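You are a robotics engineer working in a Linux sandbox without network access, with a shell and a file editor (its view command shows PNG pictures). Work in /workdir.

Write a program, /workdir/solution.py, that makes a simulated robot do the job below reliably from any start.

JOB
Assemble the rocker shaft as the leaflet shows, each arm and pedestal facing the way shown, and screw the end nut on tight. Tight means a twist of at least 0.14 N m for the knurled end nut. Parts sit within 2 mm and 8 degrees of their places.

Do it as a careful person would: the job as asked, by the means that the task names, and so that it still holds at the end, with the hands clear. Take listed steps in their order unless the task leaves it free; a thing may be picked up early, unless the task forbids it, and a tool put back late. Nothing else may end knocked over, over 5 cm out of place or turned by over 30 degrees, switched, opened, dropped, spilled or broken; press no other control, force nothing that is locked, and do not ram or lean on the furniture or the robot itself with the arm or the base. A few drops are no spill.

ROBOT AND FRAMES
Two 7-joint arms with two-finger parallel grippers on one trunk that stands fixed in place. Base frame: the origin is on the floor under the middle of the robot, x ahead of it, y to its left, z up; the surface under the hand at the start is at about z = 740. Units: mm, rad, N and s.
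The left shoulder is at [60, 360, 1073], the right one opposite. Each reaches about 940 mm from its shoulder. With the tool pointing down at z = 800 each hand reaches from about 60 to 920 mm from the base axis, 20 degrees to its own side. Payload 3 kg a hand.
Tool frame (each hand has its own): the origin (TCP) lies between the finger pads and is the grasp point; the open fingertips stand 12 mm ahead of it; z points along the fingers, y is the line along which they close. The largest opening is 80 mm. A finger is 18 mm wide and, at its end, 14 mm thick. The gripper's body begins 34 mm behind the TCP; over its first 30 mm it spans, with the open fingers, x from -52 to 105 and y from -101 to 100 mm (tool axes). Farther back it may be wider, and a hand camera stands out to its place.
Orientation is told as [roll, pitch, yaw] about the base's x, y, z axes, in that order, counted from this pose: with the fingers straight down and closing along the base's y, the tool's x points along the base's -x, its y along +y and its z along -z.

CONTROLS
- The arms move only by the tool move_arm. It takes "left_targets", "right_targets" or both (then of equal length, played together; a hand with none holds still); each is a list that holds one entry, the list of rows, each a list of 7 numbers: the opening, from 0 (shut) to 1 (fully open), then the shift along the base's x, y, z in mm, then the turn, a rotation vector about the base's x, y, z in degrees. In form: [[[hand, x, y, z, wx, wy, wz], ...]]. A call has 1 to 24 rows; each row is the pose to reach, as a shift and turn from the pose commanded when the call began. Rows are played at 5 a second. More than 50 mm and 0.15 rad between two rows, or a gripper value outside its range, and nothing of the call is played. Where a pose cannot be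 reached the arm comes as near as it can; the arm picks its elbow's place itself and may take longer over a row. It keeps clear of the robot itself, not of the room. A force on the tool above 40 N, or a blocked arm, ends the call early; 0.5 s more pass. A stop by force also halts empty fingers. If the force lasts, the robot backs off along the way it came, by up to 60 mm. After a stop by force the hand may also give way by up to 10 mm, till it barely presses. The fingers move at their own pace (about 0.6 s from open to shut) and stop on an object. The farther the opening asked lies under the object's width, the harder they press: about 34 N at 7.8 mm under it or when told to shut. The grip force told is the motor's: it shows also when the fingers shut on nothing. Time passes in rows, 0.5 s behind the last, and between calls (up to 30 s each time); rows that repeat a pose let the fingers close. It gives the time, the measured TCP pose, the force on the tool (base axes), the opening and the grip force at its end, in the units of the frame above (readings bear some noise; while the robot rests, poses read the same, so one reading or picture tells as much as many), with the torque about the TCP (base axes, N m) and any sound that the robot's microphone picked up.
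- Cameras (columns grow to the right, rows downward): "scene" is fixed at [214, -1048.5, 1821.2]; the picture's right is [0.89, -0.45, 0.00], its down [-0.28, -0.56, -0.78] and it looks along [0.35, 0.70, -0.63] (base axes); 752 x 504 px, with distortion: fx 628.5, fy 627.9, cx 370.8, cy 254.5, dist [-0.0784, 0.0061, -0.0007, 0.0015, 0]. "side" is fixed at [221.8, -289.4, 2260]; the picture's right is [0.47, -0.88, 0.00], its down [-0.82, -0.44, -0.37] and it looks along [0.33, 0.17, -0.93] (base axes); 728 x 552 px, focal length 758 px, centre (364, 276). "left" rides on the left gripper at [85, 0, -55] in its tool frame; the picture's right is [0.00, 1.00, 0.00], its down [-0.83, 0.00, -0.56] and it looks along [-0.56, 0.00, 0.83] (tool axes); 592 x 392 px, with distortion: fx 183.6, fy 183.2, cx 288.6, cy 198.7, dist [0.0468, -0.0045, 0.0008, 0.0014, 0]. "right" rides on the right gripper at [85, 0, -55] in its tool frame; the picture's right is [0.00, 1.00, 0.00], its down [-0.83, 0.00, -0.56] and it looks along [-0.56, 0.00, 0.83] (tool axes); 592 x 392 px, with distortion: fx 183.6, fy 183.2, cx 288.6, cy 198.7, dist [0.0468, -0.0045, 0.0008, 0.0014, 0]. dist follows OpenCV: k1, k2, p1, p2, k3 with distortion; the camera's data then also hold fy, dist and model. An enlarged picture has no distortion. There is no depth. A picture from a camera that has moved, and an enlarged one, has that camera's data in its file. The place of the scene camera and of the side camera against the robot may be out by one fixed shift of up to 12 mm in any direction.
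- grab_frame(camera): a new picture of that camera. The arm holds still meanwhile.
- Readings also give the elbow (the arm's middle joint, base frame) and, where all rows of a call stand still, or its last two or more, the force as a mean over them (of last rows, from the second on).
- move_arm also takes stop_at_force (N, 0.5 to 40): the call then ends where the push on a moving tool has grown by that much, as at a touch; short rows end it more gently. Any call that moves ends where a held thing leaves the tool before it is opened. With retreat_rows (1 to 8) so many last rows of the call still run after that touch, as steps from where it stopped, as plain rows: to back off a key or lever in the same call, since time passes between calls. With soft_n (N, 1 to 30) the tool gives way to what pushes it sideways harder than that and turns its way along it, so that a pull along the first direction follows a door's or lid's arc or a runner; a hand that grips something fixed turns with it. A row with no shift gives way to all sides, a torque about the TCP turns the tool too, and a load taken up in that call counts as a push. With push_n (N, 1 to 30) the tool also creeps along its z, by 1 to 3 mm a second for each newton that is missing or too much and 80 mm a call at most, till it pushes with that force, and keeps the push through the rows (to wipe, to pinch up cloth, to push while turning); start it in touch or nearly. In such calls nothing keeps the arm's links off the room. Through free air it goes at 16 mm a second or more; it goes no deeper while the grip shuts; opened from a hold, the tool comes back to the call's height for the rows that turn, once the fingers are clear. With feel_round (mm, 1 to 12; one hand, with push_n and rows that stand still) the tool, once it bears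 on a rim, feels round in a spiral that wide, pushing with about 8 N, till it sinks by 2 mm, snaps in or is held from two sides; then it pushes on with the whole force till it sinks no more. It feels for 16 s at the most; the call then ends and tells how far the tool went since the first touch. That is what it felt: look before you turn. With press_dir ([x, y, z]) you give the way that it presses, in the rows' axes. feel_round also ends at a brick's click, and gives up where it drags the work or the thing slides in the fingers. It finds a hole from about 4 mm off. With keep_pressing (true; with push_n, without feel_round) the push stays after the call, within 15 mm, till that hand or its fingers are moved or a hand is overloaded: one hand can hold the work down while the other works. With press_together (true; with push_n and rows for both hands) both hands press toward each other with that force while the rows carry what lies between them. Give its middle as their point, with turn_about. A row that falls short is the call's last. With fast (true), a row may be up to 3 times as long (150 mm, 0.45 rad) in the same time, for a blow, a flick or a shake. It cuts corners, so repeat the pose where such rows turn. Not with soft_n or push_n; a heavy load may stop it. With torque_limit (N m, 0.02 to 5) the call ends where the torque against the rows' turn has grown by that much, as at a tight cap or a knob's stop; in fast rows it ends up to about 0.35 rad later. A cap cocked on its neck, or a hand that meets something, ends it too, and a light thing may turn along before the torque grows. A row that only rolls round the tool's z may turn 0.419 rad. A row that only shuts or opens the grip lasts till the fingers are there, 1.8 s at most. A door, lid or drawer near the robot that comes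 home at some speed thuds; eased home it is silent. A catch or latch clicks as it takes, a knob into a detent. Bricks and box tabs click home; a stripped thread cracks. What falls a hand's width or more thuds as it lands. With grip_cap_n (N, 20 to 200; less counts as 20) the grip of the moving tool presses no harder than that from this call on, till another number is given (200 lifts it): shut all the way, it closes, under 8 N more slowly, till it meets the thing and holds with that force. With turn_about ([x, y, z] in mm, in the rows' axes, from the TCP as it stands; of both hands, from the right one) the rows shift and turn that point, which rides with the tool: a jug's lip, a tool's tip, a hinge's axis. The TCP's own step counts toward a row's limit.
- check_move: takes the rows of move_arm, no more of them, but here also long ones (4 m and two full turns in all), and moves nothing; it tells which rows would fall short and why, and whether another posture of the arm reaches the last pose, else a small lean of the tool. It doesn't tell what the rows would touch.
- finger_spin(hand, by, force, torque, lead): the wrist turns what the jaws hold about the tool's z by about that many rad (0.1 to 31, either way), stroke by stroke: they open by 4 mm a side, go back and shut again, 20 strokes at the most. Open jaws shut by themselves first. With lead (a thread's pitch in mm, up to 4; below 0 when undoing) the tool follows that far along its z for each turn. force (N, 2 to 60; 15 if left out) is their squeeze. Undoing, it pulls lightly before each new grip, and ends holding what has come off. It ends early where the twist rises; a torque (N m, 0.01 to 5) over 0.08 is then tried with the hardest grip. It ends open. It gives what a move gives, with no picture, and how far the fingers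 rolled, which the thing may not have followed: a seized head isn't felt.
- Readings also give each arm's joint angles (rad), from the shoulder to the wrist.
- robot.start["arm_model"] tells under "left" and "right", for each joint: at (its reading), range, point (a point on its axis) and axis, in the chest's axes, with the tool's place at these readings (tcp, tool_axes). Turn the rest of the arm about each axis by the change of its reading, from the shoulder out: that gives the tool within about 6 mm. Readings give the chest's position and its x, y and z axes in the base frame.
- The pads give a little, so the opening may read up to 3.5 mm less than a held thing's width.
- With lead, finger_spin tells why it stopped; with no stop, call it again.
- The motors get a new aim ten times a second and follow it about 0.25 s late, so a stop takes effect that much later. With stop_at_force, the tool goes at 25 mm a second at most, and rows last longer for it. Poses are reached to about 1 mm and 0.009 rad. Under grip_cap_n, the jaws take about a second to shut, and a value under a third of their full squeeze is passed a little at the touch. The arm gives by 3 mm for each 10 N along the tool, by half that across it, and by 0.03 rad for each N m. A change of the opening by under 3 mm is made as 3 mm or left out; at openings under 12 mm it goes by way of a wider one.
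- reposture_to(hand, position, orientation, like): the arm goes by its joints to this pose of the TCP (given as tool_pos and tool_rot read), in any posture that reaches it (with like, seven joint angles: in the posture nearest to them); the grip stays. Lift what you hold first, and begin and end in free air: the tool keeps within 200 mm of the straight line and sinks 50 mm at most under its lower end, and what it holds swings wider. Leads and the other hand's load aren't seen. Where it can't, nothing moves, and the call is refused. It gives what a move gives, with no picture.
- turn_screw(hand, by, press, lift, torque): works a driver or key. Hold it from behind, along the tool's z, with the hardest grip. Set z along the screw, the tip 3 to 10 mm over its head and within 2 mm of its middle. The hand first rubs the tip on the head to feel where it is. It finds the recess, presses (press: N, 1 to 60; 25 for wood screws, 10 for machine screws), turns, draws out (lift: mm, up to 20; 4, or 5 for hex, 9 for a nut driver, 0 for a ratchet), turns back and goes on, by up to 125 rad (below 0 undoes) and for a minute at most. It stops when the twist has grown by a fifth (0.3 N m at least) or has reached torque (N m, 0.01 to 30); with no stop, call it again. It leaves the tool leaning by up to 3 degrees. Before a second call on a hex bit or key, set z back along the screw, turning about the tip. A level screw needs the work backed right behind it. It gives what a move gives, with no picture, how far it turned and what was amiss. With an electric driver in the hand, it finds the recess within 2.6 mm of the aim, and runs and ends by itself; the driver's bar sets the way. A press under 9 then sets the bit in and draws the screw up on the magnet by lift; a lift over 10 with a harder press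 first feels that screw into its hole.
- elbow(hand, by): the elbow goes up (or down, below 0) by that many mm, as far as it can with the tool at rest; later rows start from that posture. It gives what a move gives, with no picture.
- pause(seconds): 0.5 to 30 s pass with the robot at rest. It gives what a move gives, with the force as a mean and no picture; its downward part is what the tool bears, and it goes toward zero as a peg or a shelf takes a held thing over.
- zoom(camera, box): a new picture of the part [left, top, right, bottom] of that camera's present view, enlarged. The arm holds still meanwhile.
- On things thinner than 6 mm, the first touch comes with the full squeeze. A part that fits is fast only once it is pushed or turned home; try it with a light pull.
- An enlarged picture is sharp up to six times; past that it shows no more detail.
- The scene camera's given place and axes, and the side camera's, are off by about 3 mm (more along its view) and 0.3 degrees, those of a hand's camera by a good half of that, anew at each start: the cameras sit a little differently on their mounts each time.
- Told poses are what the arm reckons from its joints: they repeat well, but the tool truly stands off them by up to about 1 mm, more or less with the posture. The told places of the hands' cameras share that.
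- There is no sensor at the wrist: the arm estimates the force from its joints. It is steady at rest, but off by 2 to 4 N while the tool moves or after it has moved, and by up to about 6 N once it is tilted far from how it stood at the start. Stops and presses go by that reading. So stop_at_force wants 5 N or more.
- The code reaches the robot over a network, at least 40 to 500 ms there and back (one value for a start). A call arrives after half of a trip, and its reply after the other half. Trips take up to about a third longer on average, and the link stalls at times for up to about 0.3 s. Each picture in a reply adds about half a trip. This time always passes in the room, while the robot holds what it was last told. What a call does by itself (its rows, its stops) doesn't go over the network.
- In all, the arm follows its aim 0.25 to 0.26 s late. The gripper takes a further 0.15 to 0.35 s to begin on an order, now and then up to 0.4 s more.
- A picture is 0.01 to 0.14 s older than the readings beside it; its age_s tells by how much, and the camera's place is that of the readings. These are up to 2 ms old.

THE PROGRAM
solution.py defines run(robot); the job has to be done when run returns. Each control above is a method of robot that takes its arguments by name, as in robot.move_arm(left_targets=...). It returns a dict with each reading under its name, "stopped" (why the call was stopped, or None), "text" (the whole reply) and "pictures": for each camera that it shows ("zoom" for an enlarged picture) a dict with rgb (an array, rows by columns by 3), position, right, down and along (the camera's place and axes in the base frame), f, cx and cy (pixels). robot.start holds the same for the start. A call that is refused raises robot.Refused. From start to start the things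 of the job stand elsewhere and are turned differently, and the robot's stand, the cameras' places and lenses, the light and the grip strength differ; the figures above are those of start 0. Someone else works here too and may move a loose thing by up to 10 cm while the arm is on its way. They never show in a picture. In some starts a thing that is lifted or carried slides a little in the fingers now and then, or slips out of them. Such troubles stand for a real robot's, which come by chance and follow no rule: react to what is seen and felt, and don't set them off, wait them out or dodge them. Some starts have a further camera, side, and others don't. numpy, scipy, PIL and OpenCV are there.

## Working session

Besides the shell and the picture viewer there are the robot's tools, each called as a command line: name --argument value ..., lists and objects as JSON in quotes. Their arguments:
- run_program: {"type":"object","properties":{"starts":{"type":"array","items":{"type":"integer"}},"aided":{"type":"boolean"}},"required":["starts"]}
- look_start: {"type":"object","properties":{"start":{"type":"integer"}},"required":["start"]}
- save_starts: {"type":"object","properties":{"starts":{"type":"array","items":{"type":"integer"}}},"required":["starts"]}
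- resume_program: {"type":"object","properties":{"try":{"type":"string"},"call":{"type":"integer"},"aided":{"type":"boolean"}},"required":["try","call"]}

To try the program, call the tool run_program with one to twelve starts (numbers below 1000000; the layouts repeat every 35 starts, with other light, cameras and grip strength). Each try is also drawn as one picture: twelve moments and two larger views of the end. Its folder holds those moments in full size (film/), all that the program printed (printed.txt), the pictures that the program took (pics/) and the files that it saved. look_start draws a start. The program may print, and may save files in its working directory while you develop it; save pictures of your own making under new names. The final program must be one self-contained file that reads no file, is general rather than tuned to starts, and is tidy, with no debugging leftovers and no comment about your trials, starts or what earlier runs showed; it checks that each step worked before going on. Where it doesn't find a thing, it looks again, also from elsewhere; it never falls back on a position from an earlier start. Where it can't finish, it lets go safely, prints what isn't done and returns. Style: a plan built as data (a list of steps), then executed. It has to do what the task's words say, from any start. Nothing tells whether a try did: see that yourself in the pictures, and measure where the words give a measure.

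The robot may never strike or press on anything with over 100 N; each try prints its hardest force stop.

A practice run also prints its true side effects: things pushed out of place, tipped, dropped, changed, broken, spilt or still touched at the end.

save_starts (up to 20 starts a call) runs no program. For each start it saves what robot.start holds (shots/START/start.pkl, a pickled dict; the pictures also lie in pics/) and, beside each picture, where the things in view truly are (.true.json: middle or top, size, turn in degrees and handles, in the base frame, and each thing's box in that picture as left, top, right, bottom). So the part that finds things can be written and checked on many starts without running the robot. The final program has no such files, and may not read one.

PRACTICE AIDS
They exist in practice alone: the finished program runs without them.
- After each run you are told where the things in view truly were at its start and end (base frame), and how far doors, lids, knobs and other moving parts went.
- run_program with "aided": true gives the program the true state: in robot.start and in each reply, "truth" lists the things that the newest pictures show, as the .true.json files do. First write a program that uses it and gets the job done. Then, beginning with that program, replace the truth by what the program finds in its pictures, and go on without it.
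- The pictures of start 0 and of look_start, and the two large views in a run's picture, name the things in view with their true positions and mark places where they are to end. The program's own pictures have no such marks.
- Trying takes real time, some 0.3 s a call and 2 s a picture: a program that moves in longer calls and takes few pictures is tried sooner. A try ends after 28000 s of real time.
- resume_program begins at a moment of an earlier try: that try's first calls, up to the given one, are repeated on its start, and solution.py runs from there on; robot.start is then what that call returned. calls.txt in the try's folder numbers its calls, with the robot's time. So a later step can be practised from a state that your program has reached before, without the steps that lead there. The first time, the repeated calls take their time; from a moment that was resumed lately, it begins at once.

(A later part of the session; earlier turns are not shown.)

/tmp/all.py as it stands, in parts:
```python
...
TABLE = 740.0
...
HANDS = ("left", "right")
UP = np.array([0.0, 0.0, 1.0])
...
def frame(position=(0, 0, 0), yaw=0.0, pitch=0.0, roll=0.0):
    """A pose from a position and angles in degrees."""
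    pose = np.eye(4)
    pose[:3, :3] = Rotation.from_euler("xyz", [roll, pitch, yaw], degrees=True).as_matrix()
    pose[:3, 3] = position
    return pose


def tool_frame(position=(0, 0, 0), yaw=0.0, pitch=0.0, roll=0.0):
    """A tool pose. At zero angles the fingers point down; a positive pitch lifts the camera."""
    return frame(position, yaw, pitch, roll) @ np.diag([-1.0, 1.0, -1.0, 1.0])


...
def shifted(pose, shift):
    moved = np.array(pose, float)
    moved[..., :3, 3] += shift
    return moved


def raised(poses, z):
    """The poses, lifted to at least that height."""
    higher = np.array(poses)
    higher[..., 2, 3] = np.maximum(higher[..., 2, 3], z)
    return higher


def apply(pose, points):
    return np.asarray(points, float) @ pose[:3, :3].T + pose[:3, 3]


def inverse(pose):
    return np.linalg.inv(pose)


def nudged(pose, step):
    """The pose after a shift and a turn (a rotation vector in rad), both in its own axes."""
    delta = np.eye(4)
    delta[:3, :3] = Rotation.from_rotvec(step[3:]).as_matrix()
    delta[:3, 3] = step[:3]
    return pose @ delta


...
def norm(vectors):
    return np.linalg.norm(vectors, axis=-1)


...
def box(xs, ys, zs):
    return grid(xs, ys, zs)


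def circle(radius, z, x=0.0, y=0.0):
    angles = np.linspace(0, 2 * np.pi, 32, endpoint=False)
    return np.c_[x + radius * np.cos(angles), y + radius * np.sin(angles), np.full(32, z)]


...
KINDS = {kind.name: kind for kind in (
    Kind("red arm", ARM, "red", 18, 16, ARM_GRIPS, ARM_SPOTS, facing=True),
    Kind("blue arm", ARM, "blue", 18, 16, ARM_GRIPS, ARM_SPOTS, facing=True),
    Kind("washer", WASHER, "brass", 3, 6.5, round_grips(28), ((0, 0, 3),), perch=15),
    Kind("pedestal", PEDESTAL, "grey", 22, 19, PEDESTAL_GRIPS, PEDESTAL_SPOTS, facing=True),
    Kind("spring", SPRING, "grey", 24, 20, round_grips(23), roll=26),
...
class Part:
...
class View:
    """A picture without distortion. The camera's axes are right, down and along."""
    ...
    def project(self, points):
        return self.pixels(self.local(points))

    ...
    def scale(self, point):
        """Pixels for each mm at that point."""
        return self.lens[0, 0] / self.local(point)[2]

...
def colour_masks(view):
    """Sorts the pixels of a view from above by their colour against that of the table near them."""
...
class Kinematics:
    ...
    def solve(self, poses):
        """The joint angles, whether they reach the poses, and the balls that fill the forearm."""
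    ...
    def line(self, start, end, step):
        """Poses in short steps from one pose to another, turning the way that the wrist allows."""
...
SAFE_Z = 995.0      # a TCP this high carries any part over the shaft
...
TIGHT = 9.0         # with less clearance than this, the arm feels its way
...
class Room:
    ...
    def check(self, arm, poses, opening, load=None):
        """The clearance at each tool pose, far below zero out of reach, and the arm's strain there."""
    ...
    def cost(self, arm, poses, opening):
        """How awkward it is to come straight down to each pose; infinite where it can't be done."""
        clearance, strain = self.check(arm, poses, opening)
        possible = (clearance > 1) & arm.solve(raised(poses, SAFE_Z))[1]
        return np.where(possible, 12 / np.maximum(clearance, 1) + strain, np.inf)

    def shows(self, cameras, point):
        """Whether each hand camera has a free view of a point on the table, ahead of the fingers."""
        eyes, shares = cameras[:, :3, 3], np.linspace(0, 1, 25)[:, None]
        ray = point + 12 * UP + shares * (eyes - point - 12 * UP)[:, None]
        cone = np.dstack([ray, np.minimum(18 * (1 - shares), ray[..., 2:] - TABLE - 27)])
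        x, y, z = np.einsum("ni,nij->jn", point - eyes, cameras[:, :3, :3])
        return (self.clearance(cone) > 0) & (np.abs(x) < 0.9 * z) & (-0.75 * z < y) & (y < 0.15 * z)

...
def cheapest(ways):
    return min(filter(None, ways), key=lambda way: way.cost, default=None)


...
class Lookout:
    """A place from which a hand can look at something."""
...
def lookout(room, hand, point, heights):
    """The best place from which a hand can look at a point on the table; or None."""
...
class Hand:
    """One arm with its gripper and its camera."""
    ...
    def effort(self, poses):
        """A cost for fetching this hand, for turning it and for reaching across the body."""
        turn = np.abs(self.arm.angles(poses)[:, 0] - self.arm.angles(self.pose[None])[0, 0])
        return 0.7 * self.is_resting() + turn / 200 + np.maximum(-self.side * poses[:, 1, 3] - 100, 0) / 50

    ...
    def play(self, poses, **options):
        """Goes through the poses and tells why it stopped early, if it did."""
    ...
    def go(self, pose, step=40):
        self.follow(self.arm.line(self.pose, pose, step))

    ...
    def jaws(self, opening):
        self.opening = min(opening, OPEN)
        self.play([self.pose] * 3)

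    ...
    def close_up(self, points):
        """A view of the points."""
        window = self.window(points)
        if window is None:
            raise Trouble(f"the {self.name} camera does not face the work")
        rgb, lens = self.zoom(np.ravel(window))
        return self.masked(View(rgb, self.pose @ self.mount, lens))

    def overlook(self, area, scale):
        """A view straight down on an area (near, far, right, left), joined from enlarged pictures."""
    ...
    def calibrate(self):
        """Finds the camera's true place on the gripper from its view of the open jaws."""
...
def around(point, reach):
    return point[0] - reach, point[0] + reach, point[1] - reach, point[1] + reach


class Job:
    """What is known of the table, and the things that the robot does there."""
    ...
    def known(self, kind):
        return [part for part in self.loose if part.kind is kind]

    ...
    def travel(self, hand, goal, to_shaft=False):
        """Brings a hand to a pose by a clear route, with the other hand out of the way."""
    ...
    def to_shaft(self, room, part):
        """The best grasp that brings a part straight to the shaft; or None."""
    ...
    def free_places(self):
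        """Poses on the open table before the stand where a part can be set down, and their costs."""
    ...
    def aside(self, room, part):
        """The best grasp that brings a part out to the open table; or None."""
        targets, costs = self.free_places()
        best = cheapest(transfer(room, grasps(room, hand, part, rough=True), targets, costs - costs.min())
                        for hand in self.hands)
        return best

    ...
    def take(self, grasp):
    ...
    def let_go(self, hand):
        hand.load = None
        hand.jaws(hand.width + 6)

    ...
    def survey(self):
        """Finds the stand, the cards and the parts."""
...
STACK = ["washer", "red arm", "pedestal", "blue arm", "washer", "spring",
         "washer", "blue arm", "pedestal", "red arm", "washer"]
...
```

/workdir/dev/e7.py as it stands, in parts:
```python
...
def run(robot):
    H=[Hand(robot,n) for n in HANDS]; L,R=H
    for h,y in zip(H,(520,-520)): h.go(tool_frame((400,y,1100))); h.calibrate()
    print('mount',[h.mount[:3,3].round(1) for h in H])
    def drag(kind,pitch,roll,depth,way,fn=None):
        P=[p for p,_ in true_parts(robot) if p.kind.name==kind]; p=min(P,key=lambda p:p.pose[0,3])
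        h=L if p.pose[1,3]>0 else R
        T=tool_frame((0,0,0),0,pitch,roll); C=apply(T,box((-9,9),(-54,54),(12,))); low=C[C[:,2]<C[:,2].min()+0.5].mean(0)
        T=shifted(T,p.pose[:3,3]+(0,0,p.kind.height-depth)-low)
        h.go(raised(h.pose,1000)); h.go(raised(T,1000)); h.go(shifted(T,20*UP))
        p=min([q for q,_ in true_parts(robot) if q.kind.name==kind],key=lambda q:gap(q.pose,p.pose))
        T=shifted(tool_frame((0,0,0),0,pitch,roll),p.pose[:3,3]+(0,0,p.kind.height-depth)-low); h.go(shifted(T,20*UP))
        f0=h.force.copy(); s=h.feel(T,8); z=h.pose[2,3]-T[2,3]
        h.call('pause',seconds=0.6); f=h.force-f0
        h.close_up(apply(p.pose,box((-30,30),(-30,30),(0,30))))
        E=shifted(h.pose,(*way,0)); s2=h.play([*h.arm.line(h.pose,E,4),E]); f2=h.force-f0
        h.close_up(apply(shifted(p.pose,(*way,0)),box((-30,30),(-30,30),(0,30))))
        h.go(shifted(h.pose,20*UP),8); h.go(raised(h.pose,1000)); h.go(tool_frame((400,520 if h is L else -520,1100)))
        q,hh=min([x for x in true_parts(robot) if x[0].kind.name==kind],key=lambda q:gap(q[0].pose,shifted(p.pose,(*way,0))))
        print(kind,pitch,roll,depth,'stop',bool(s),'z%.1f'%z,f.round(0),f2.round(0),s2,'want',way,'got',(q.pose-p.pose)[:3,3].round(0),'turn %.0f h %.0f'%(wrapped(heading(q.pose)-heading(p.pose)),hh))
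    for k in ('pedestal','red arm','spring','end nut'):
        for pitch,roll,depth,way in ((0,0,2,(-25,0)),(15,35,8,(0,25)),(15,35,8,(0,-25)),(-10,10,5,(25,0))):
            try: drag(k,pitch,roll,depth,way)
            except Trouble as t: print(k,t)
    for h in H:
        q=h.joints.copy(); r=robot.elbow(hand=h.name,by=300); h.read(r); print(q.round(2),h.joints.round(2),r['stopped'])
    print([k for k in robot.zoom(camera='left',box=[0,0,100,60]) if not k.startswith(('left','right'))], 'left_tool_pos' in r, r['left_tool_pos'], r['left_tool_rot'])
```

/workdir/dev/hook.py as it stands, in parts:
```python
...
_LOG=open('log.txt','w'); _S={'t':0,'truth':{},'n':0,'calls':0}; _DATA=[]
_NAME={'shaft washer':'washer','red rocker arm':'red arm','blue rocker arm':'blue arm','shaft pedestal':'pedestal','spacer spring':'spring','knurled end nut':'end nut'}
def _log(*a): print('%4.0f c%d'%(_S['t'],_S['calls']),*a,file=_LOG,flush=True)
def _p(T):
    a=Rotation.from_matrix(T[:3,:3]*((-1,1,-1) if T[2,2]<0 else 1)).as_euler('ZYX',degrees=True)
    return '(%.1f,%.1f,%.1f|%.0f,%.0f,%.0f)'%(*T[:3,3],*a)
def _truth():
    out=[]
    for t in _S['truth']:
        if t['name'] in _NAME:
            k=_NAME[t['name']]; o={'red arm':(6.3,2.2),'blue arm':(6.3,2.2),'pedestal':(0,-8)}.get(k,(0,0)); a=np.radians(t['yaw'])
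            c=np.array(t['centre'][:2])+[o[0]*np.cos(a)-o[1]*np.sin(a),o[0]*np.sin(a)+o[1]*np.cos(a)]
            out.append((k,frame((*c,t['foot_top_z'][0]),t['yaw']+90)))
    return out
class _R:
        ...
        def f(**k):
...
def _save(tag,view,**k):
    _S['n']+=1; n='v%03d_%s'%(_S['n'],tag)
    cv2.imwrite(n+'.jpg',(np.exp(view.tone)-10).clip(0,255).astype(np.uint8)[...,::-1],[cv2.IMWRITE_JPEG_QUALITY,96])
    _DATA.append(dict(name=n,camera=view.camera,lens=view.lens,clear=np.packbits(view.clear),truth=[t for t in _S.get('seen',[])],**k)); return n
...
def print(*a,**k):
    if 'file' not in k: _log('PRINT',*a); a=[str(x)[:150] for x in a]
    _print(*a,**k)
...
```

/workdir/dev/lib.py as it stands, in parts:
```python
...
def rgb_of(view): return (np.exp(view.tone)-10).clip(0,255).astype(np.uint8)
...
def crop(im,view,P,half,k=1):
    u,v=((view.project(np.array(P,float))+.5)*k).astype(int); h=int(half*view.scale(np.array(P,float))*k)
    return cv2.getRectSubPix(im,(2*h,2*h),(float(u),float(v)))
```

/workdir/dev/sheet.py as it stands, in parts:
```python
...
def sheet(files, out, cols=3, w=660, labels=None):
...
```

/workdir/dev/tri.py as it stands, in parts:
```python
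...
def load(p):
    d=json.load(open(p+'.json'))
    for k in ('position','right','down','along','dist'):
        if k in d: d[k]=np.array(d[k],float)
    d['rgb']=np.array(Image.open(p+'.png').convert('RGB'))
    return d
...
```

```bash
cd /workdir; cat dev/sheet.py; python3 - <<'E'
import sys; sys.path.insert(0,'dev')
from PIL import Image
import glob
fs=sorted(glob.glob('runs/013_start63/v*_stand.jpg'))[2:]
ims=[Image.open(f) for f in fs]; print([i.size for i in ims])
W=sum(i.size[0] for i in ims[:5]); H=max(i.size[1] for i in ims)
S=Image.new('RGB',(W,2*H)); 
for k,i in enumerate(ims): S.paste(i.rotate(180),((k%5)*ims[0].size[0],(k//5)*H))
S.save('/tmp/a.png'); print(S.size)
E
grep -c . runs/013_start50/log.txt; cut -c1-200 runs/013_start50/log.txt | grep -v "reposture_to \[\]" | grep -B8 -A22 "held thing left" | head -70
```

```text
import sys, numpy as np
from PIL import Image, ImageDraw
def sheet(files, out, cols=3, w=660, labels=None):
    ims=[Image.open(f).convert('RGB') if isinstance(f,str) else Image.fromarray(f) for f in files]
    h=max(int(i.height*w/i.width) for i in ims)
    rows=(len(ims)+cols-1)//cols
    S=Image.new('RGB',(cols*w,rows*h))
    for k,i in enumerate(ims):
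        j=i.resize((w,int(i.height*w/i.width)),Image.LANCZOS)
        ImageDraw.Draw(j).text((3,3),str(labels[k] if labels else (files[k] if isinstance(files[k],str) else k)),fill=(255,255,0))
        S.paste(j,((k%cols)*w,(k//cols)*h))
    S.save(out)
if __name__=='__main__':
    sheet(sys.argv[4:],sys.argv[1],int(sys.argv[2]),int(sys.argv[3]))
[(592, 393), (592, 393), (592, 393), (592, 393), (592, 393), (592, 393), (592, 393), (592, 393), (592, 393), (592, 393)]
(2960, 786)
1300
 335 c236   load v030_load [-0.3  0.  -0.5] [ 0.1 -1.1  0.4] share 0.91
 339 c238    stop: move_arm stopped in row 10 (left hand): the force on the tool changed by as much as was asked; the commanded pose now l [-0.4, -0.7, -1.0] [1.0, 0.8, 0.3]
 341 c240   load v031_load [-0.1  0.   0. ] [-0.   1.3 -0.1] share 0.91
 345 c242   let go (669.9,-80.5,930.1|-89,-0,-0) (669.9,-81.0,914.6|0,0,-0) F [0.3, 1.9, -1.4]
 354 c247   stand view v032_stand
 366 c255   saw v033_top pedestal(708.2,149.9,740.0|163,0,-0)err(0.5,-0.7,-0|-0)
 366 c255 TAKE pedestal left (708.2,149.9,759.0|163,0,0) open 44.0 cost 4.4 to (669.7,-81.9,927.0|0,-0,0)
 376 c260   width 27.4
 377 c261    stop: move_arm stopped in row 6 (left hand): the held thing left the tool; the commanded pose is now the measured one [0.8, 0.9, -0.2] [0.5, 0.4, -0.3]
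 377 c261 PRINT thread pedestal - the left arm did not get there: stopped in row 6 (left hand): the held thing left the tool; the commanded pose is now the measured one
 377 c261 RECOVER ['(687.9,121.3,800.4|-173,-0,0)', '(399.6,-520.1,1100.1|-0,-0,-0)']
 396 c266 PRINT thread pedestal - the pedestal did not reach the table
 396 c266 RECOVER ['(500.2,-79.5,757.2|150,0,0)', '(399.6,-520.1,1100.1|-0,-0,-0)']
 409 c270 look_over [500. -80. 740.]
 427 c281   saw v034_top end nut(463.9,-170.7,740.0|-0,-0,-0)err(-1.1,0.3,-0|0)
 427 c281 look_over [ 780. -142.  740.]
 432 c287   saw v035_top washer(769.3,-190.6,755.0|-0,-0,0)err(-0.7,0.4,0|-0)
 432 c287 look_over [780. -22. 740.]
 436 c293   saw v036_top pedestal(718.8,120.1,740.0|176,0,-0)err(-1.2,0.5,-0|-1)
 456 c304   saw v037_top pedestal(719.9,119.2,740.0|177,0,-0)err(-0.1,-0.4,-0|-0)
 456 c304 TAKE pedestal left (719.9,119.2,759.0|177,0,0) open 44.0 cost 4.4 to (669.7,-81.9,927.0|0,-0,0)
 465 c309   width 27.4
 478 c314   load v038_load [-1.5  0.   0.9] [ 0.   0.2 -0. ] share 0.94
 482 c316   let go (668.9,-80.8,927.4|-0,-0,-0) (670.4,-80.9,907.5|0,0,-0) F [-0.3, 3.1, 1.8]
 490 c322   stand view v039_stand
 497 c329   saw v040_top red arm(486.2,218.6,740.0|136,-0,-0)err(0.4,-0.4,0|0)
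 497 c329 TAKE red arm left (486.2,218.6,756.4|46,10,-0) open 42.0 cost 9.9 to (669.7,-81.9,931.4|-90,10,0)
 508 c334   width 25.2
 518 c338   load v041_load [ 0.6 -0.1  0.7] [ 0.7 -1.6 -0.1] share 0.87
 522 c340   let go (669.8,-82.2,932.6|-90,12,1) (669.7,-81.5,915.6|-0,0,0) F [0.8, 0.5, -0.6]
 530 c345   stand view v042_stand
 545 c355   saw v043_top washer(769.8,-190.7,755.0|-0,0,-0)err(-0.2,0.3,-0|-0)
```

View /tmp/a.png

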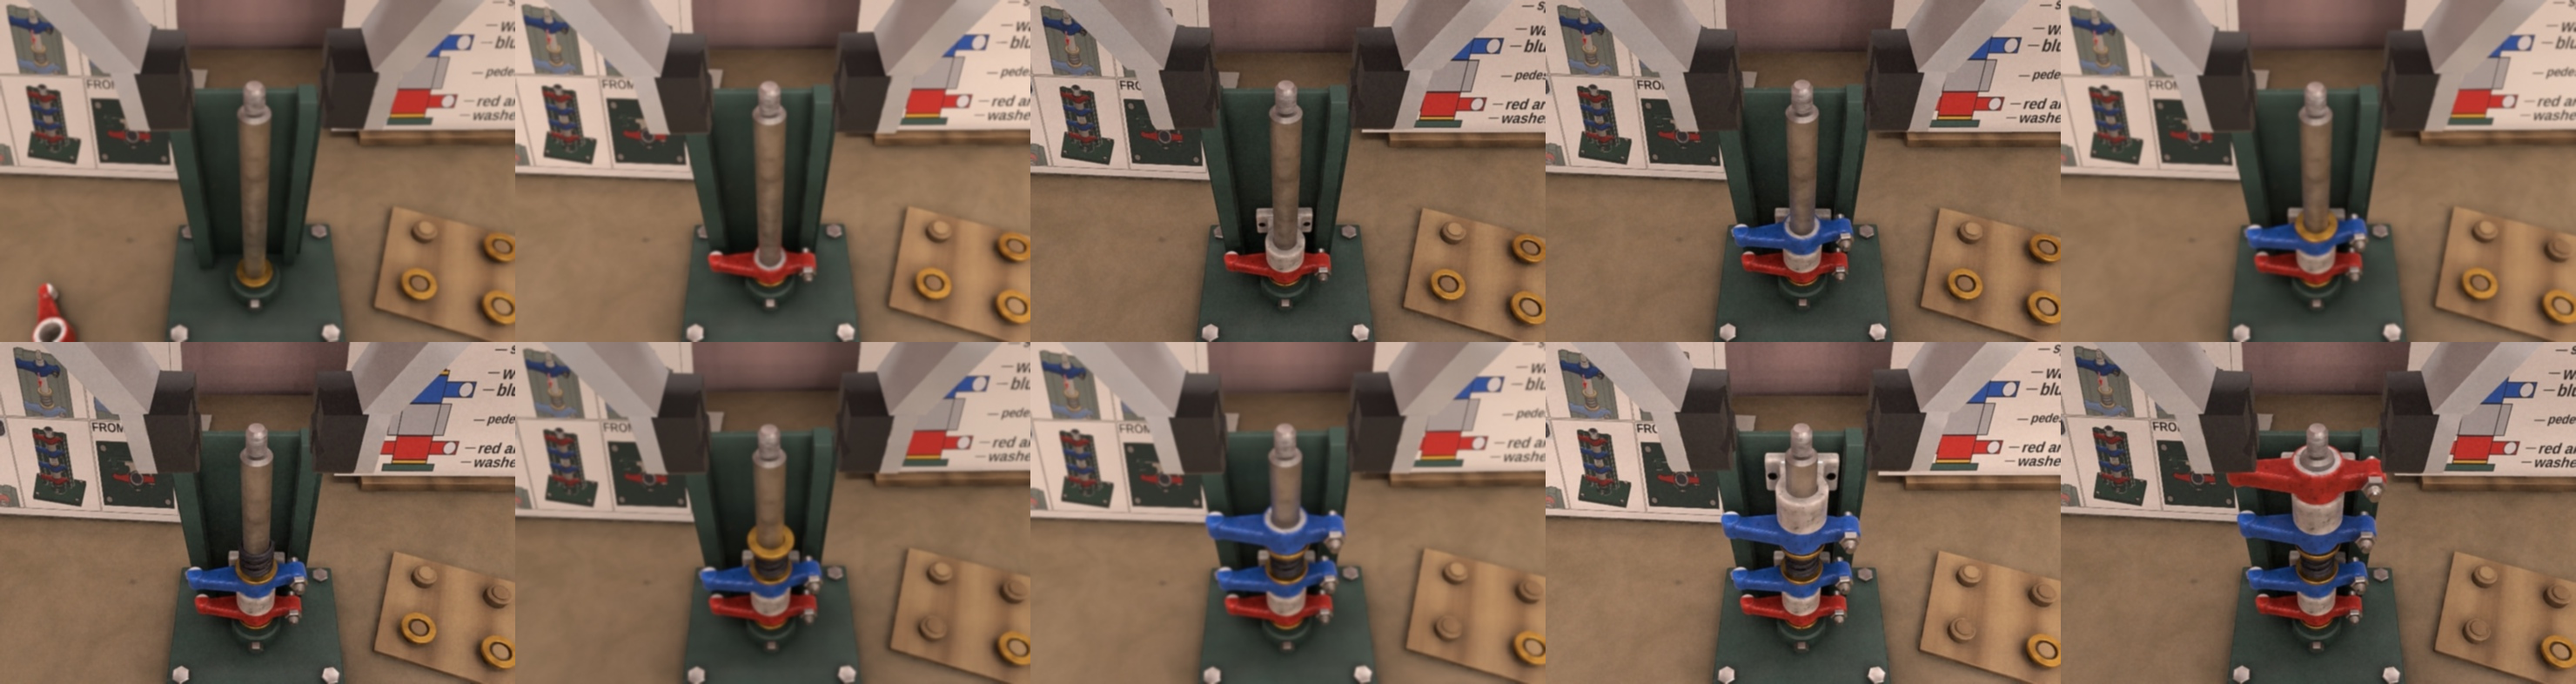

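```bash
cd /workdir; cat dev/build.py; cat > dev/e9.py <<'E'
def run(robot):
    import pickle
    L,R=hands=[Hand(robot,n) for n in HANDS]
    for h in hands:
        h.go(tool_frame((520,240*h.side,1120))); h.calibrate()
    L.go(tool_frame((500,60,1060),-90))
    cam=R.mount
    T=tool_frame((0,0,0),90,56); c=(T@cam)[:3,3]
    R.go(shifted(T,np.array([500,-130,1050])-c))
    out=[]
    for w in (80,28,10,0):
        L.jaws(w); L.jaws(w)
        v=R.close_up(apply(L.pose,box((-9,9),(-w/2-25,w/2+25),(-30,20))))
        out.append((np.exp(v.tone)-10,v.camera,v.lens,L.pose,L.width))
    L.jaws(40); L.go(tool_frame((500,60,1060),-45))
    v=R.close_up(apply(L.pose,box((-9,9),(-45,45),(-30,20))))
    out.append((np.exp(v.tone)-10,v.camera,v.lens,L.pose,L.width))
    pickle.dump(out,open('f.pkl','wb'))
E
python3 dev/build.py dev/e9.py; python3 - <<'E'
import sys; sys.path.insert(0,'dev')
from lib import *
import pickle
S=pickle.load(open('shots/28/start.pkl','rb'))
class Rb: start=S
L,R=[Hand(Rb,n) for n in HANDS]
T=tool_frame((0,0,0),90,56); c=(T@R.mount)[:3,3]; P=shifted(T,np.array([500,-130,1050])-c); print(P.round(2),R.arm.solve(P[None])[:2],L.arm.solve(tool_frame((500,60,1060),-90)[None])[:2])
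E
```

```text
import glob,os,sys
fs=sorted(glob.glob('/workdir/src/*.py'))
s='\n'.join(open(f).read().rstrip('\n')+'\n' for f in fs)
for e in sys.argv[1:]: s+='\n\n'+open(e).read()
open('/workdir/solution.py','w').write(s)
[[-0.0000e+00 -1.0000e+00 -0.0000e+00  5.0000e+02]
 [-5.6000e-01  0.0000e+00 -8.3000e-01 -1.2807e+02]
 [ 8.3000e-01 -0.0000e+00 -5.6000e-01  9.4878e+02]
 [ 0.0000e+00  0.0000e+00  0.0000e+00  1.0000e+00]] (array([[ 0.7440273 ,  0.40186636,  0.        ,  1.9308606 , -0.65617   ,
         1.5910028 , -0.56147679]]), array([ True])) (array([[ 0.59841889, -0.0329203 , -0.        ,  2.13835748, -0.        ,
         1.03615547, -0.97237743]]), array([ True]))
```

run_program --starts '[63]' --aided true

```text
start 63: the program crashed; ended at 12 s after 6 calls; force stops 0; side effects: none; picture: runs/014_start63/film.png
truly, at the start (base frame, mm): shaft washer middle [703.0, -294.0, 756.0], turned -117.0 degrees; red rocker arm middle [632.0, 80.0, 749.0], turned -154.0 degrees; shaft pedestal middle [460.0, -49.0, 751.0], turned -131.0 degrees; blue rocker arm middle [466.0, 179.0, 749.0], turned 37.0 degrees; shaft washer middle [724.0, -234.0, 756.0], turned -106.0 degrees; spacer spring middle [509.0, -137.0, 752.0], turned 91.0 degrees; shaft washer middle [647.0, -275.0, 756.0], turned -109.0 degrees; blue rocker arm middle [620.0, 295.0, 749.0], turned 170.0 degrees; shaft pedestal middle [544.0, -76.0, 751.0], turned -104.0 degrees; red rocker arm middle [736.0, 228.0, 749.0], turned -126.0 degrees; shaft washer middle [668.0, -214.0, 756.0], turned -115.0 degrees; knurled end nut middle [441.0, -245.0, 749.0], turned 126.0 degrees
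truly, at the end (base frame, mm): shaft washer middle [703.0, -294.0, 756.0], turned -117.0 degrees; red rocker arm middle [632.0, 80.0, 749.0], turned -154.0 degrees; shaft pedestal middle [460.0, -49.0, 751.0], turned -131.0 degrees; blue rocker arm middle [466.0, 179.0, 749.0], turned 37.0 degrees; shaft washer middle [724.0, -234.0, 756.0], turned -106.0 degrees; spacer spring middle [509.0, -137.0, 752.0], turned 91.0 degrees; shaft washer middle [647.0, -275.0, 756.0], turned -109.0 degrees; blue rocker arm middle [620.0, 295.0, 749.0], turned 170.0 degrees; shaft pedestal middle [544.0, -76.0, 751.0], turned -104.0 degrees; red rocker arm middle [736.0, 228.0, 749.0], turned -126.0 degrees; shaft washer middle [668.0, -214.0, 756.0], turned -115.0 degrees; knurled end nut middle [441.0, -245.0, 749.0], turned 126.0 degrees; washer rack middle [685.0, -254.0, 749.0], turned -109.0 degrees
Traceback (most recent call last):
  File "solution.py", line 1388, in run
    R.go(shifted(T,np.array([500,-130,1050])-c))
    ~~~~^^^^^^^^^^^^^^^^^^^^^^^^^^^^^^^^^^^^^^^^
  File "solution.py", line 931, in go
    self.follow(self.arm.line(self.pose, pose, step))
    ~~~~~~~~~~~^^^^^^^^^^^^^^^^^^^^^^^^^^^^^^^^^^^^^^
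  File "solution.py", line 928, in follow
    raise Trouble(f"the {self.name} arm did not get there: {stopped}")
<run_path>.Trouble: the right arm did not get there: it fell short
```

```bash
cd /workdir; sed -i 's/R.go(shifted(T,np.array(\[500,-130,1050\])-c))/print(R.play(R.arm.line(R.pose,shifted(T,np.array([500,-170,1035])-c),40)),R.pose.round(2))/; s/L.jaws(40); L.go(tool_frame((500,60,1060),-45))/L.jaws(40); L.play(L.arm.line(L.pose,tool_frame((500,60,1060),-45),40))/' dev/e9.py; python3 dev/build.py dev/e9.py
```

```text
(no output)
```

run_program --starts '[63]' --aided true

```text
start 63: the program crashed; ended at 16 s after 9 calls; force stops 0; side effects: none; picture: runs/015_start63/film.png
truly, at the start (base frame, mm): shaft washer middle [703.0, -294.0, 756.0], turned -117.0 degrees; red rocker arm middle [632.0, 80.0, 749.0], turned -154.0 degrees; shaft pedestal middle [460.0, -49.0, 751.0], turned -131.0 degrees; blue rocker arm middle [466.0, 179.0, 749.0], turned 37.0 degrees; shaft washer middle [724.0, -234.0, 756.0], turned -106.0 degrees; spacer spring middle [509.0, -137.0, 752.0], turned 91.0 degrees; shaft washer middle [647.0, -275.0, 756.0], turned -109.0 degrees; blue rocker arm middle [620.0, 295.0, 749.0], turned 170.0 degrees; shaft pedestal middle [544.0, -76.0, 751.0], turned -104.0 degrees; red rocker arm middle [736.0, 228.0, 749.0], turned -126.0 degrees; shaft washer middle [668.0, -214.0, 756.0], turned -115.0 degrees; knurled end nut middle [441.0, -245.0, 749.0], turned 126.0 degrees
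truly, at the end (base frame, mm): shaft washer middle [703.0, -294.0, 756.0], turned -117.0 degrees; red rocker arm middle [632.0, 80.0, 749.0], turned -154.0 degrees; shaft pedestal middle [460.0, -49.0, 751.0], turned -131.0 degrees; blue rocker arm middle [466.0, 179.0, 749.0], turned 37.0 degrees; shaft washer middle [724.0, -234.0, 756.0], turned -106.0 degrees; spacer spring middle [509.0, -137.0, 752.0], turned 91.0 degrees; shaft washer middle [647.0, -275.0, 756.0], turned -109.0 degrees; blue rocker arm middle [620.0, 295.0, 749.0], turned 170.0 degrees; shaft pedestal middle [544.0, -76.0, 751.0], turned -104.0 degrees; red rocker arm middle [736.0, 228.0, 749.0], turned -126.0 degrees; shaft washer middle [668.0, -214.0, 756.0], turned -115.0 degrees; knurled end nut middle [441.0, -245.0, 749.0], turned 126.0 degrees; washer rack middle [685.0, -254.0, 749.0], turned -109.0 degrees
it fell short [[-2.000e-01 -9.600e-01 -2.000e-01  5.048e+02]
 [-6.700e-01  2.900e-01 -6.800e-01 -1.826e+02]
 [ 7.100e-01 -0.000e+00 -7.000e-01  9.668e+02]
 [ 0.000e+00  0.000e+00  0.000e+00  1.000e+00]]
Traceback (most recent call last):
  File "solution.py", line 1392, in run
    v=R.close_up(apply(L.pose,box((-9,9),(-w/2-25,w/2+25),(-30,20))))
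  File "solution.py", line 974, in close_up
    raise Trouble(f"the {self.name} camera does not face the work")
<run_path>.Trouble: the right camera does not face the work
```

```bash
cd /workdir/dev; cat > t13.py <<'E'
from lib import *
out=pickle.load(open(sorted(glob.glob('../runs/*/f.pkl'))[-1],'rb'))
ims=[]
for rgb,cam,lens,pose,w in out:
    v=View(rgb,cam,lens); k=2
    im=cv2.resize((rgb*1.8).clip(0,255).astype(np.uint8),None,fx=k,fy=k,interpolation=cv2.INTER_CUBIC)
    for s in(-1,1):
        for z in (12,9,6,3,0,-6):
            for y in (w/2,w/2+14):
                for x in (-9,0,9):
                    u=(v.project(apply(pose,(x,s*y,z)))+.5)*k-.5; cv2.circle(im,tuple(int(round(a)) for a in u),1,(0,255,0) if x==0 else (255,0,0),-1)
    print(w,v.scale(pose[:3,3]),im.shape); ims.append(im[::-1,::-1])
sheet([ims[i] for i in (1,2,3,4)],'/tmp/a.png',2,900)
E
python3 t13.py
```

```text
Traceback (most recent call last):
  File "/workdir/dev/t13.py", line 2, in <module>
    out=pickle.load(open(sorted(glob.glob('../runs/*/f.pkl'))[-1],'rb'))
                         ~~~~~~~~~~~~~~~~~~~~~~~~~~~~~~~~~~~~^^^^
IndexError: list index out of range
```

View /tmp/a.png

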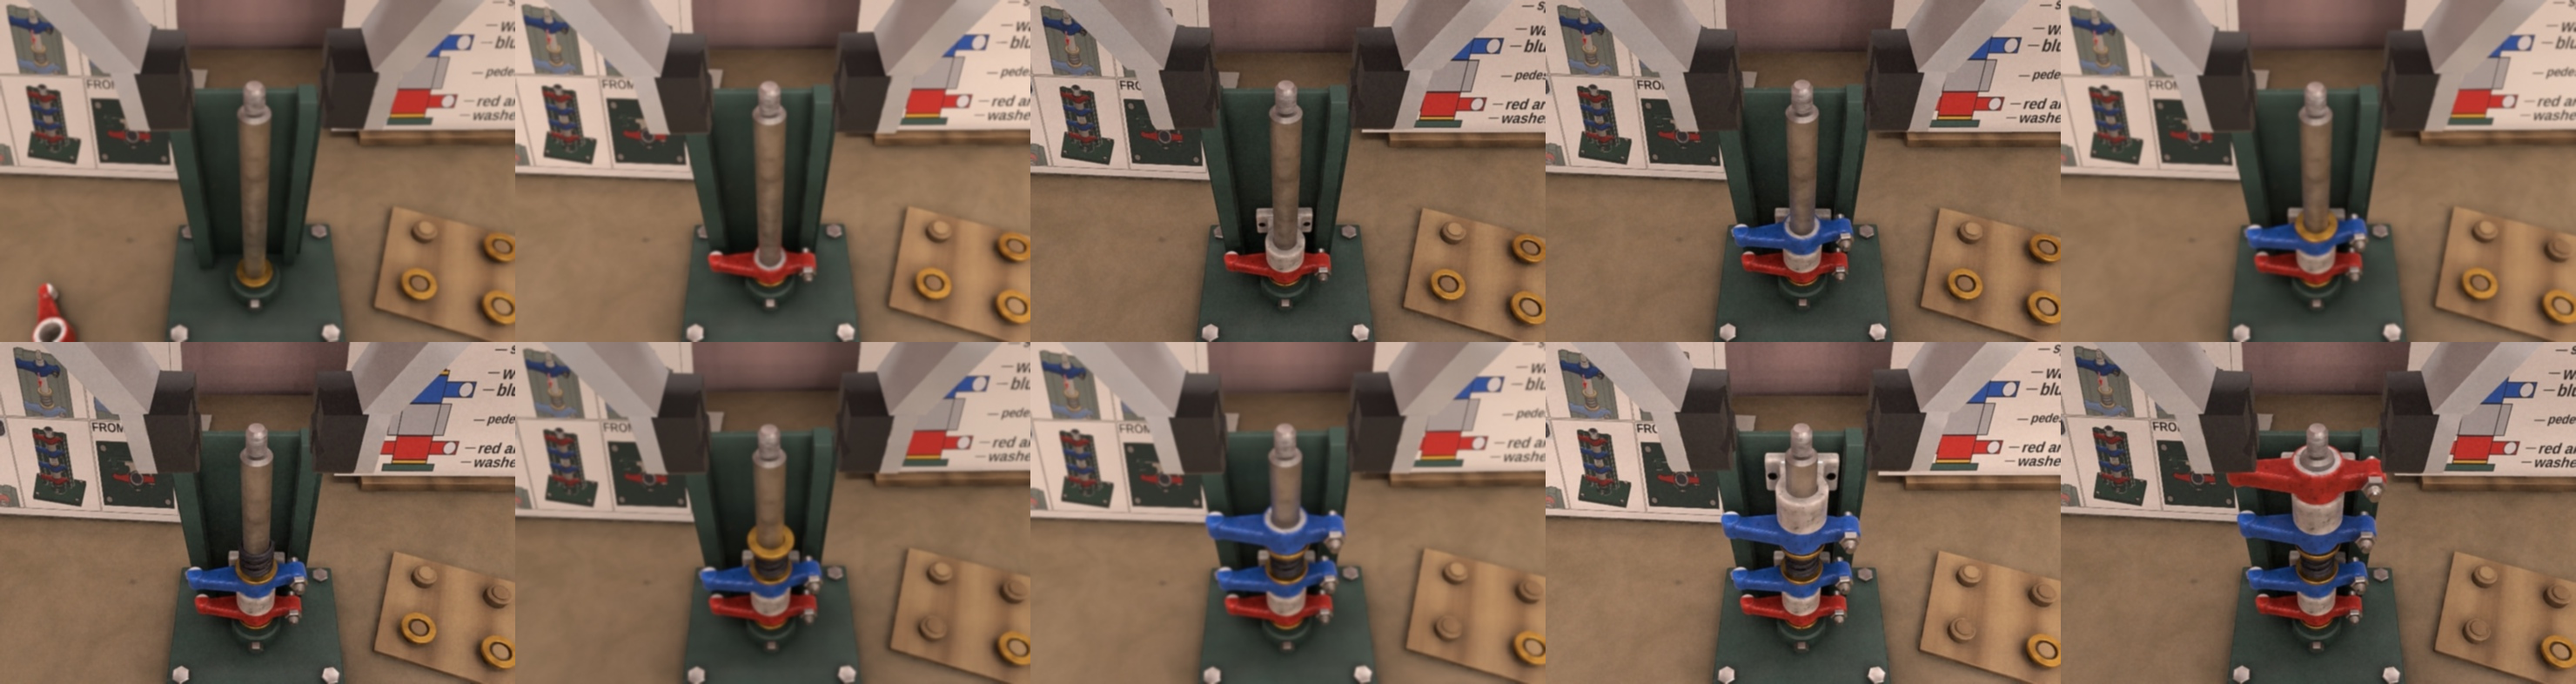

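```bash
cd /workdir; for r in 50 57; do cut -c1-170 runs/013_start$r/log.txt | grep -v "reposture_to \[\]" | grep -A16 "stand view" | tail -17; done
```

```text
 573 c370   stand view v045_stand
 588 c380   saw v046_top
 588 c380 look_over [ 464. -171.  740.]
 605 c391   saw v047_top
 605 c391 look_over [ 780. -142.  740.]
 610 c397   saw v048_top
 610 c397 look_over [780. -22. 740.]
 614 c403   saw v049_top
 614 c403 look_over [ 710. -382.  740.]
 620 c410   saw v050_top
 620 c410 look_over [699. 218. 740.]
 631 c420   saw v051_top
 631 c420 look_over [540.   0. 740.]
 637 c427   saw v052_top
 637 c427 look_over [ 540. -300.  740.]
 649 c437   saw v053_top end nut(464.2,-169.9,740.0|-0,-0,0)err(-0.8,1.1,-0|0)
 664 c447   saw v054_top
 622 c310   stand view v038_stand
 640 c320   saw v039_top
 640 c320 look_over [562. -91. 740.]
 648 c326   saw v040_top
 648 c326 look_over [830.  10. 740.]
 655 c332   saw v041_top
 655 c332 look_over [830. 130. 740.]
 661 c338   saw v042_top
 661 c338 look_over [ 760. -230.  740.]
 678 c348   saw v043_top
 678 c348 look_over [750. 370. 740.]
 695 c358   saw v044_top
 695 c358 look_over [540.   0. 740.]
 704 c365   saw v045_top end nut(562.8,-91.4,740.0|-0,-0,-0)err(0.8,-0.4,-0|-0)
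 712 c371   saw v046_top
 712 c371 look_over [563. -91. 740.]
 719 c377   saw v047_top end nut(561.8,-90.4,740.0|0,-0,-0)err(-0.2,0.6,-0|-0)
```

```bash
cd /workdir/dev; cat >> lib.py <<'E'
def saved(run):
    D=pickle.load(open(run+'/data.pkl','rb'))
    for d in D:
        d['run']=run
    return D
def saved_view(d):
    rgb=cv2.imread(d['run']+'/'+d['name']+'.jpg')[...,::-1].astype(np.float32)
    v=View(rgb,d['camera'],d['lens']); v.tone=np.log(rgb+10)
    v.clear=np.unpackbits(d['clear'])[:rgb.shape[0]*rgb.shape[1]].reshape(rgb.shape[:2])>0
    return v
E
cat > t14.py <<'E'
from lib import *
ims=[]
for run,names,P in (('../runs/013_start50',('v046','v047','v053'),(465,-171,740)),('../runs/013_start57',('v039','v040','v045'),(562,-91,740))):
    for d in saved(run):
        if d['name'][:4] in names:
            v=saved_view(d); m=colour_masks(v); im=rgb_of(v); print(d['name'],v.camera[:3,3].round(),v.scale(np.array(P,float)).round(2))
            o=np.dstack([m['grey'],m['thing'],m['dark']]).astype(np.uint8)*255
            ims.append(np.vstack([crop(im,v,P,45),crop(o,v,P,45)]))
sheet(ims,'/tmp/a.png',6,280)
E
python3 t14.py
```

```text
v046_top [ 376. -170.  876.] 2.5
v047_top [ 340. -170. 1058.] 1.6
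v053_top [ 416. -300. 1058.] 1.6
v039_top [475. -90. 874.] 2.5
v040_top [ 440.  -91. 1056.] 1.6
v045_top [4.180e+02 1.000e+00 1.058e+03] 1.6
```

View /tmp/a.png

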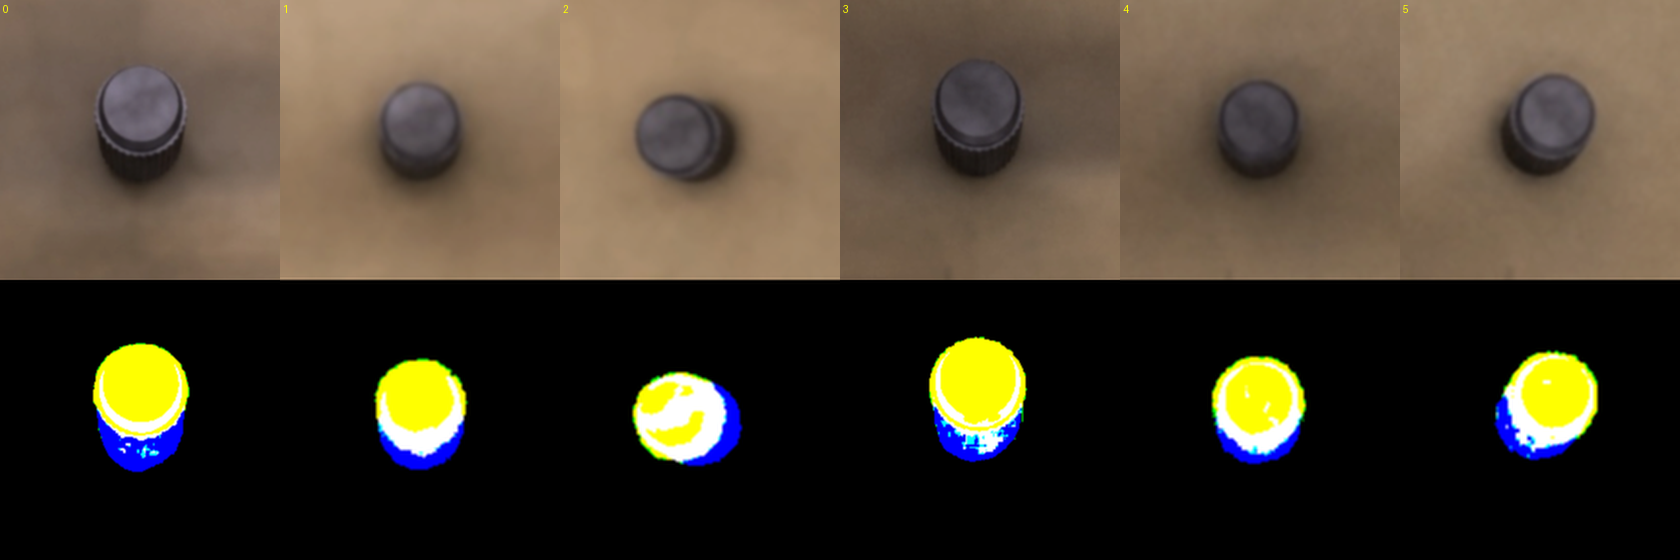

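```bash
cd /workdir; python3 - <<'E'
import pickle
D=pickle.load(open('/workdir/runs/013_start57/data.pkl','rb'))
seen=set()
for t in D[0]['truth']:
    if t['name'] not in seen: seen.add(t['name']); print(t)
E
cat dev/aid.py
cat > dev/e10.py <<'E'
def run(robot):
    robot=_R(robot); job=Job(robot,STACK+["end nut"]); rng=np.random.default_rng(int(robot.start['left_tool_pos'][0]*10))
    def truth_parts():
        _S['truth']=_S['all']; return [Part(KINDS[k],p) for k,p in _truth()]
    def see(hand,point,tag):
        _S['seen']=[]; v=hand.overlook(around(point,100),2.5); _save(tag,v,stand=job.stand,cards=[c[1] for c in job.cards],stack=[],point=point); return v
    try:
        _f=Job.search; Job.search=lambda *a:None
        job.survey(); _log('stand',_p(job.stand),'cards',[_p(c[1]) for c in job.cards],len(job.loose))
        T=[]
        for d in _DATA:
            for t in d['truth']:
                if all(norm(np.subtract(t['centre'],u['centre']))>5 for u in T): T.append(t)
        _S['all']=T; job.loose=truth_parts()
        names=['spring','end nut','pedestal','red arm','washer','blue arm']
        for n in names:
            for part in job.known(KINDS[n])[:1]:
                room=job.room(); way=job.to_shaft(room,part) or job.aside(room,part)
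                try:
                    if not way:
                        pl=cheapest(lookout(room,h,part.pose[:3,3],(940,1000)) for h in job.hands)
                        if pl: job.travel(pl.hand,pl.pose); see(pl.hand,part.pose[:3,3],'close')
                        continue
                    hand,point=way.hand,part.pose[:3,3]; hand.opening=way.opening
                    poses=np.array([shifted(way.pose,l*UP) for l in (60,90,130,180,240)])
                    good=room.shows(poses@hand.mount,point)&(room.check(hand.arm,poses,way.opening)[0]>TIGHT)
                    pl=Lookout(0,hand,poses[good][0]) if good.any() else lookout(room,hand,point,(880,940,1000))
                    job.travel(pl.hand,pl.pose); see(pl.hand,point,'close')
                    if way.cost>15: continue
                    job.take(way)
                    tg,c=job.free_places(); drop=tg@inverse(hand.load.pose); c=c+job.room().cost(hand.arm,drop,60)+hand.effort(drop)
                    h=rng.choice([50,110,210]); d=nudged(shifted(drop[c.argmin()],h*UP),np.r_[0,0,0,rng.normal(size=2)*0.06,0])
                    job.travel(hand,d); job.let_go(hand); hand.jaws(50)
                    P=tg[c.argmin()][:3,3]
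                    pl=lookout(job.room(),hand,P,(1000,)); job.travel(hand,pl.pose); _S['seen']=[]
                    v=hand.overlook(around(P,200),1.6); _save('far',v,stand=job.stand,cards=[c[1] for c in job.cards],stack=[])
                    new=[t for t in _S['seen'] if _NAME.get(t['name'])==n and all(norm(np.subtract(t['centre'],u['centre']))>5 for u in T)]
                    _log('DROP',n,h,[(np.round(np.subtract(t['centre'],P)),{k:t[k] for k in t if k not in('name','centre','box')}) for t in new[:1]])
                    if new:
                        T.append(new[0]); P=np.r_[new[0]['centre'][:2],TABLE]; job.loose.append(Part(part.kind,frame(P)))
                        pl=lookout(job.room(),hand,P,(860,940)); job.travel(hand,pl.pose); see(hand,P,'close')
                except (Trouble,AttributeError) as e:
                    _log('TROUBLE',e)
                    for h in job.hands:
                        h.load=None; h.jaws(60); h.play(h.arm.line(h.pose,raised(h.pose,SAFE_Z),20),stop_at_force=20)
    finally: _pk.dump(_DATA,open('data.pkl','wb'))
E
python3 dev/build.py dev/hook.py dev/e10.py
```

```text
{'name': 'shaft washer', 'centre': [829.0, -136.0, 756.0], 'size': [28.0, 28.0, 3.0], 'yaw': -72.0, 'tilt': 0, 'foot_top_z': [755.0, 758.0]}
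{'name': 'red rocker arm', 'centre': [501.0, 312.0, 749.0], 'size': [80.0, 30.0, 18.0], 'yaw': 102.0, 'tilt': 0, 'foot_top_z': [740.0, 758.0]}
{'name': 'shaft pedestal', 'centre': [797.0, 246.0, 751.0], 'size': [42.0, 44.0, 22.0], 'yaw': -160.0, 'tilt': 0, 'foot_top_z': [740.0, 762.0]}
{'name': 'blue rocker arm', 'centre': [586.0, 350.0, 749.0], 'size': [80.0, 30.0, 18.0], 'yaw': 121.0, 'tilt': 0, 'foot_top_z': [740.0, 758.0]}
{'name': 'spacer spring', 'centre': [711.0, -262.0, 752.0], 'size': [23.0, 23.0, 24.0], 'yaw': -179.0, 'tilt': 0, 'foot_top_z': [740.0, 764.0]}
{'name': 'knurled end nut', 'centre': [562.0, -91.0, 749.0], 'size': [26.0, 26.0, 18.0], 'yaw': -29.0, 'tilt': 0, 'foot_top_z': [740.0, 758.0]}
{'name': 'washer rack', 'centre': [788.0, -120.0, 749.0], 'size': [124.0, 112.0, 18.0], 'yaw': -64.0, 'tilt': 0, 'foot_top_z': [740.0, 757.0]}
NAME={'shaft washer':'washer','red rocker arm':'red arm','blue rocker arm':'blue arm','shaft pedestal':'pedestal','spacer spring':'spring','knurled end nut':'end nut'}
def true_parts(robot):
    out={}
    for cam in ('scene','left','right'):
        T=robot.grab_frame(camera=cam)['truth']; T=T['things'] if isinstance(T,dict) else T
        for t in T:
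            if t['name'] in NAME:
                k=NAME[t['name']]; o={'red arm':(6.3,2.2),'blue arm':(6.3,2.2),'pedestal':(0,-8)}.get(k,(0,0)); a=np.radians(t['yaw'])
                c=np.array(t['centre'][:2])+[o[0]*np.cos(a)-o[1]*np.sin(a),o[0]*np.sin(a)+o[1]*np.cos(a)]
                out[tuple(t['centre'])]=(Part(KINDS[k],frame((*c,t['foot_top_z'][0]),t['yaw']+90)),t['foot_top_z'][1]-t['foot_top_z'][0])
    return list(out.values())
```

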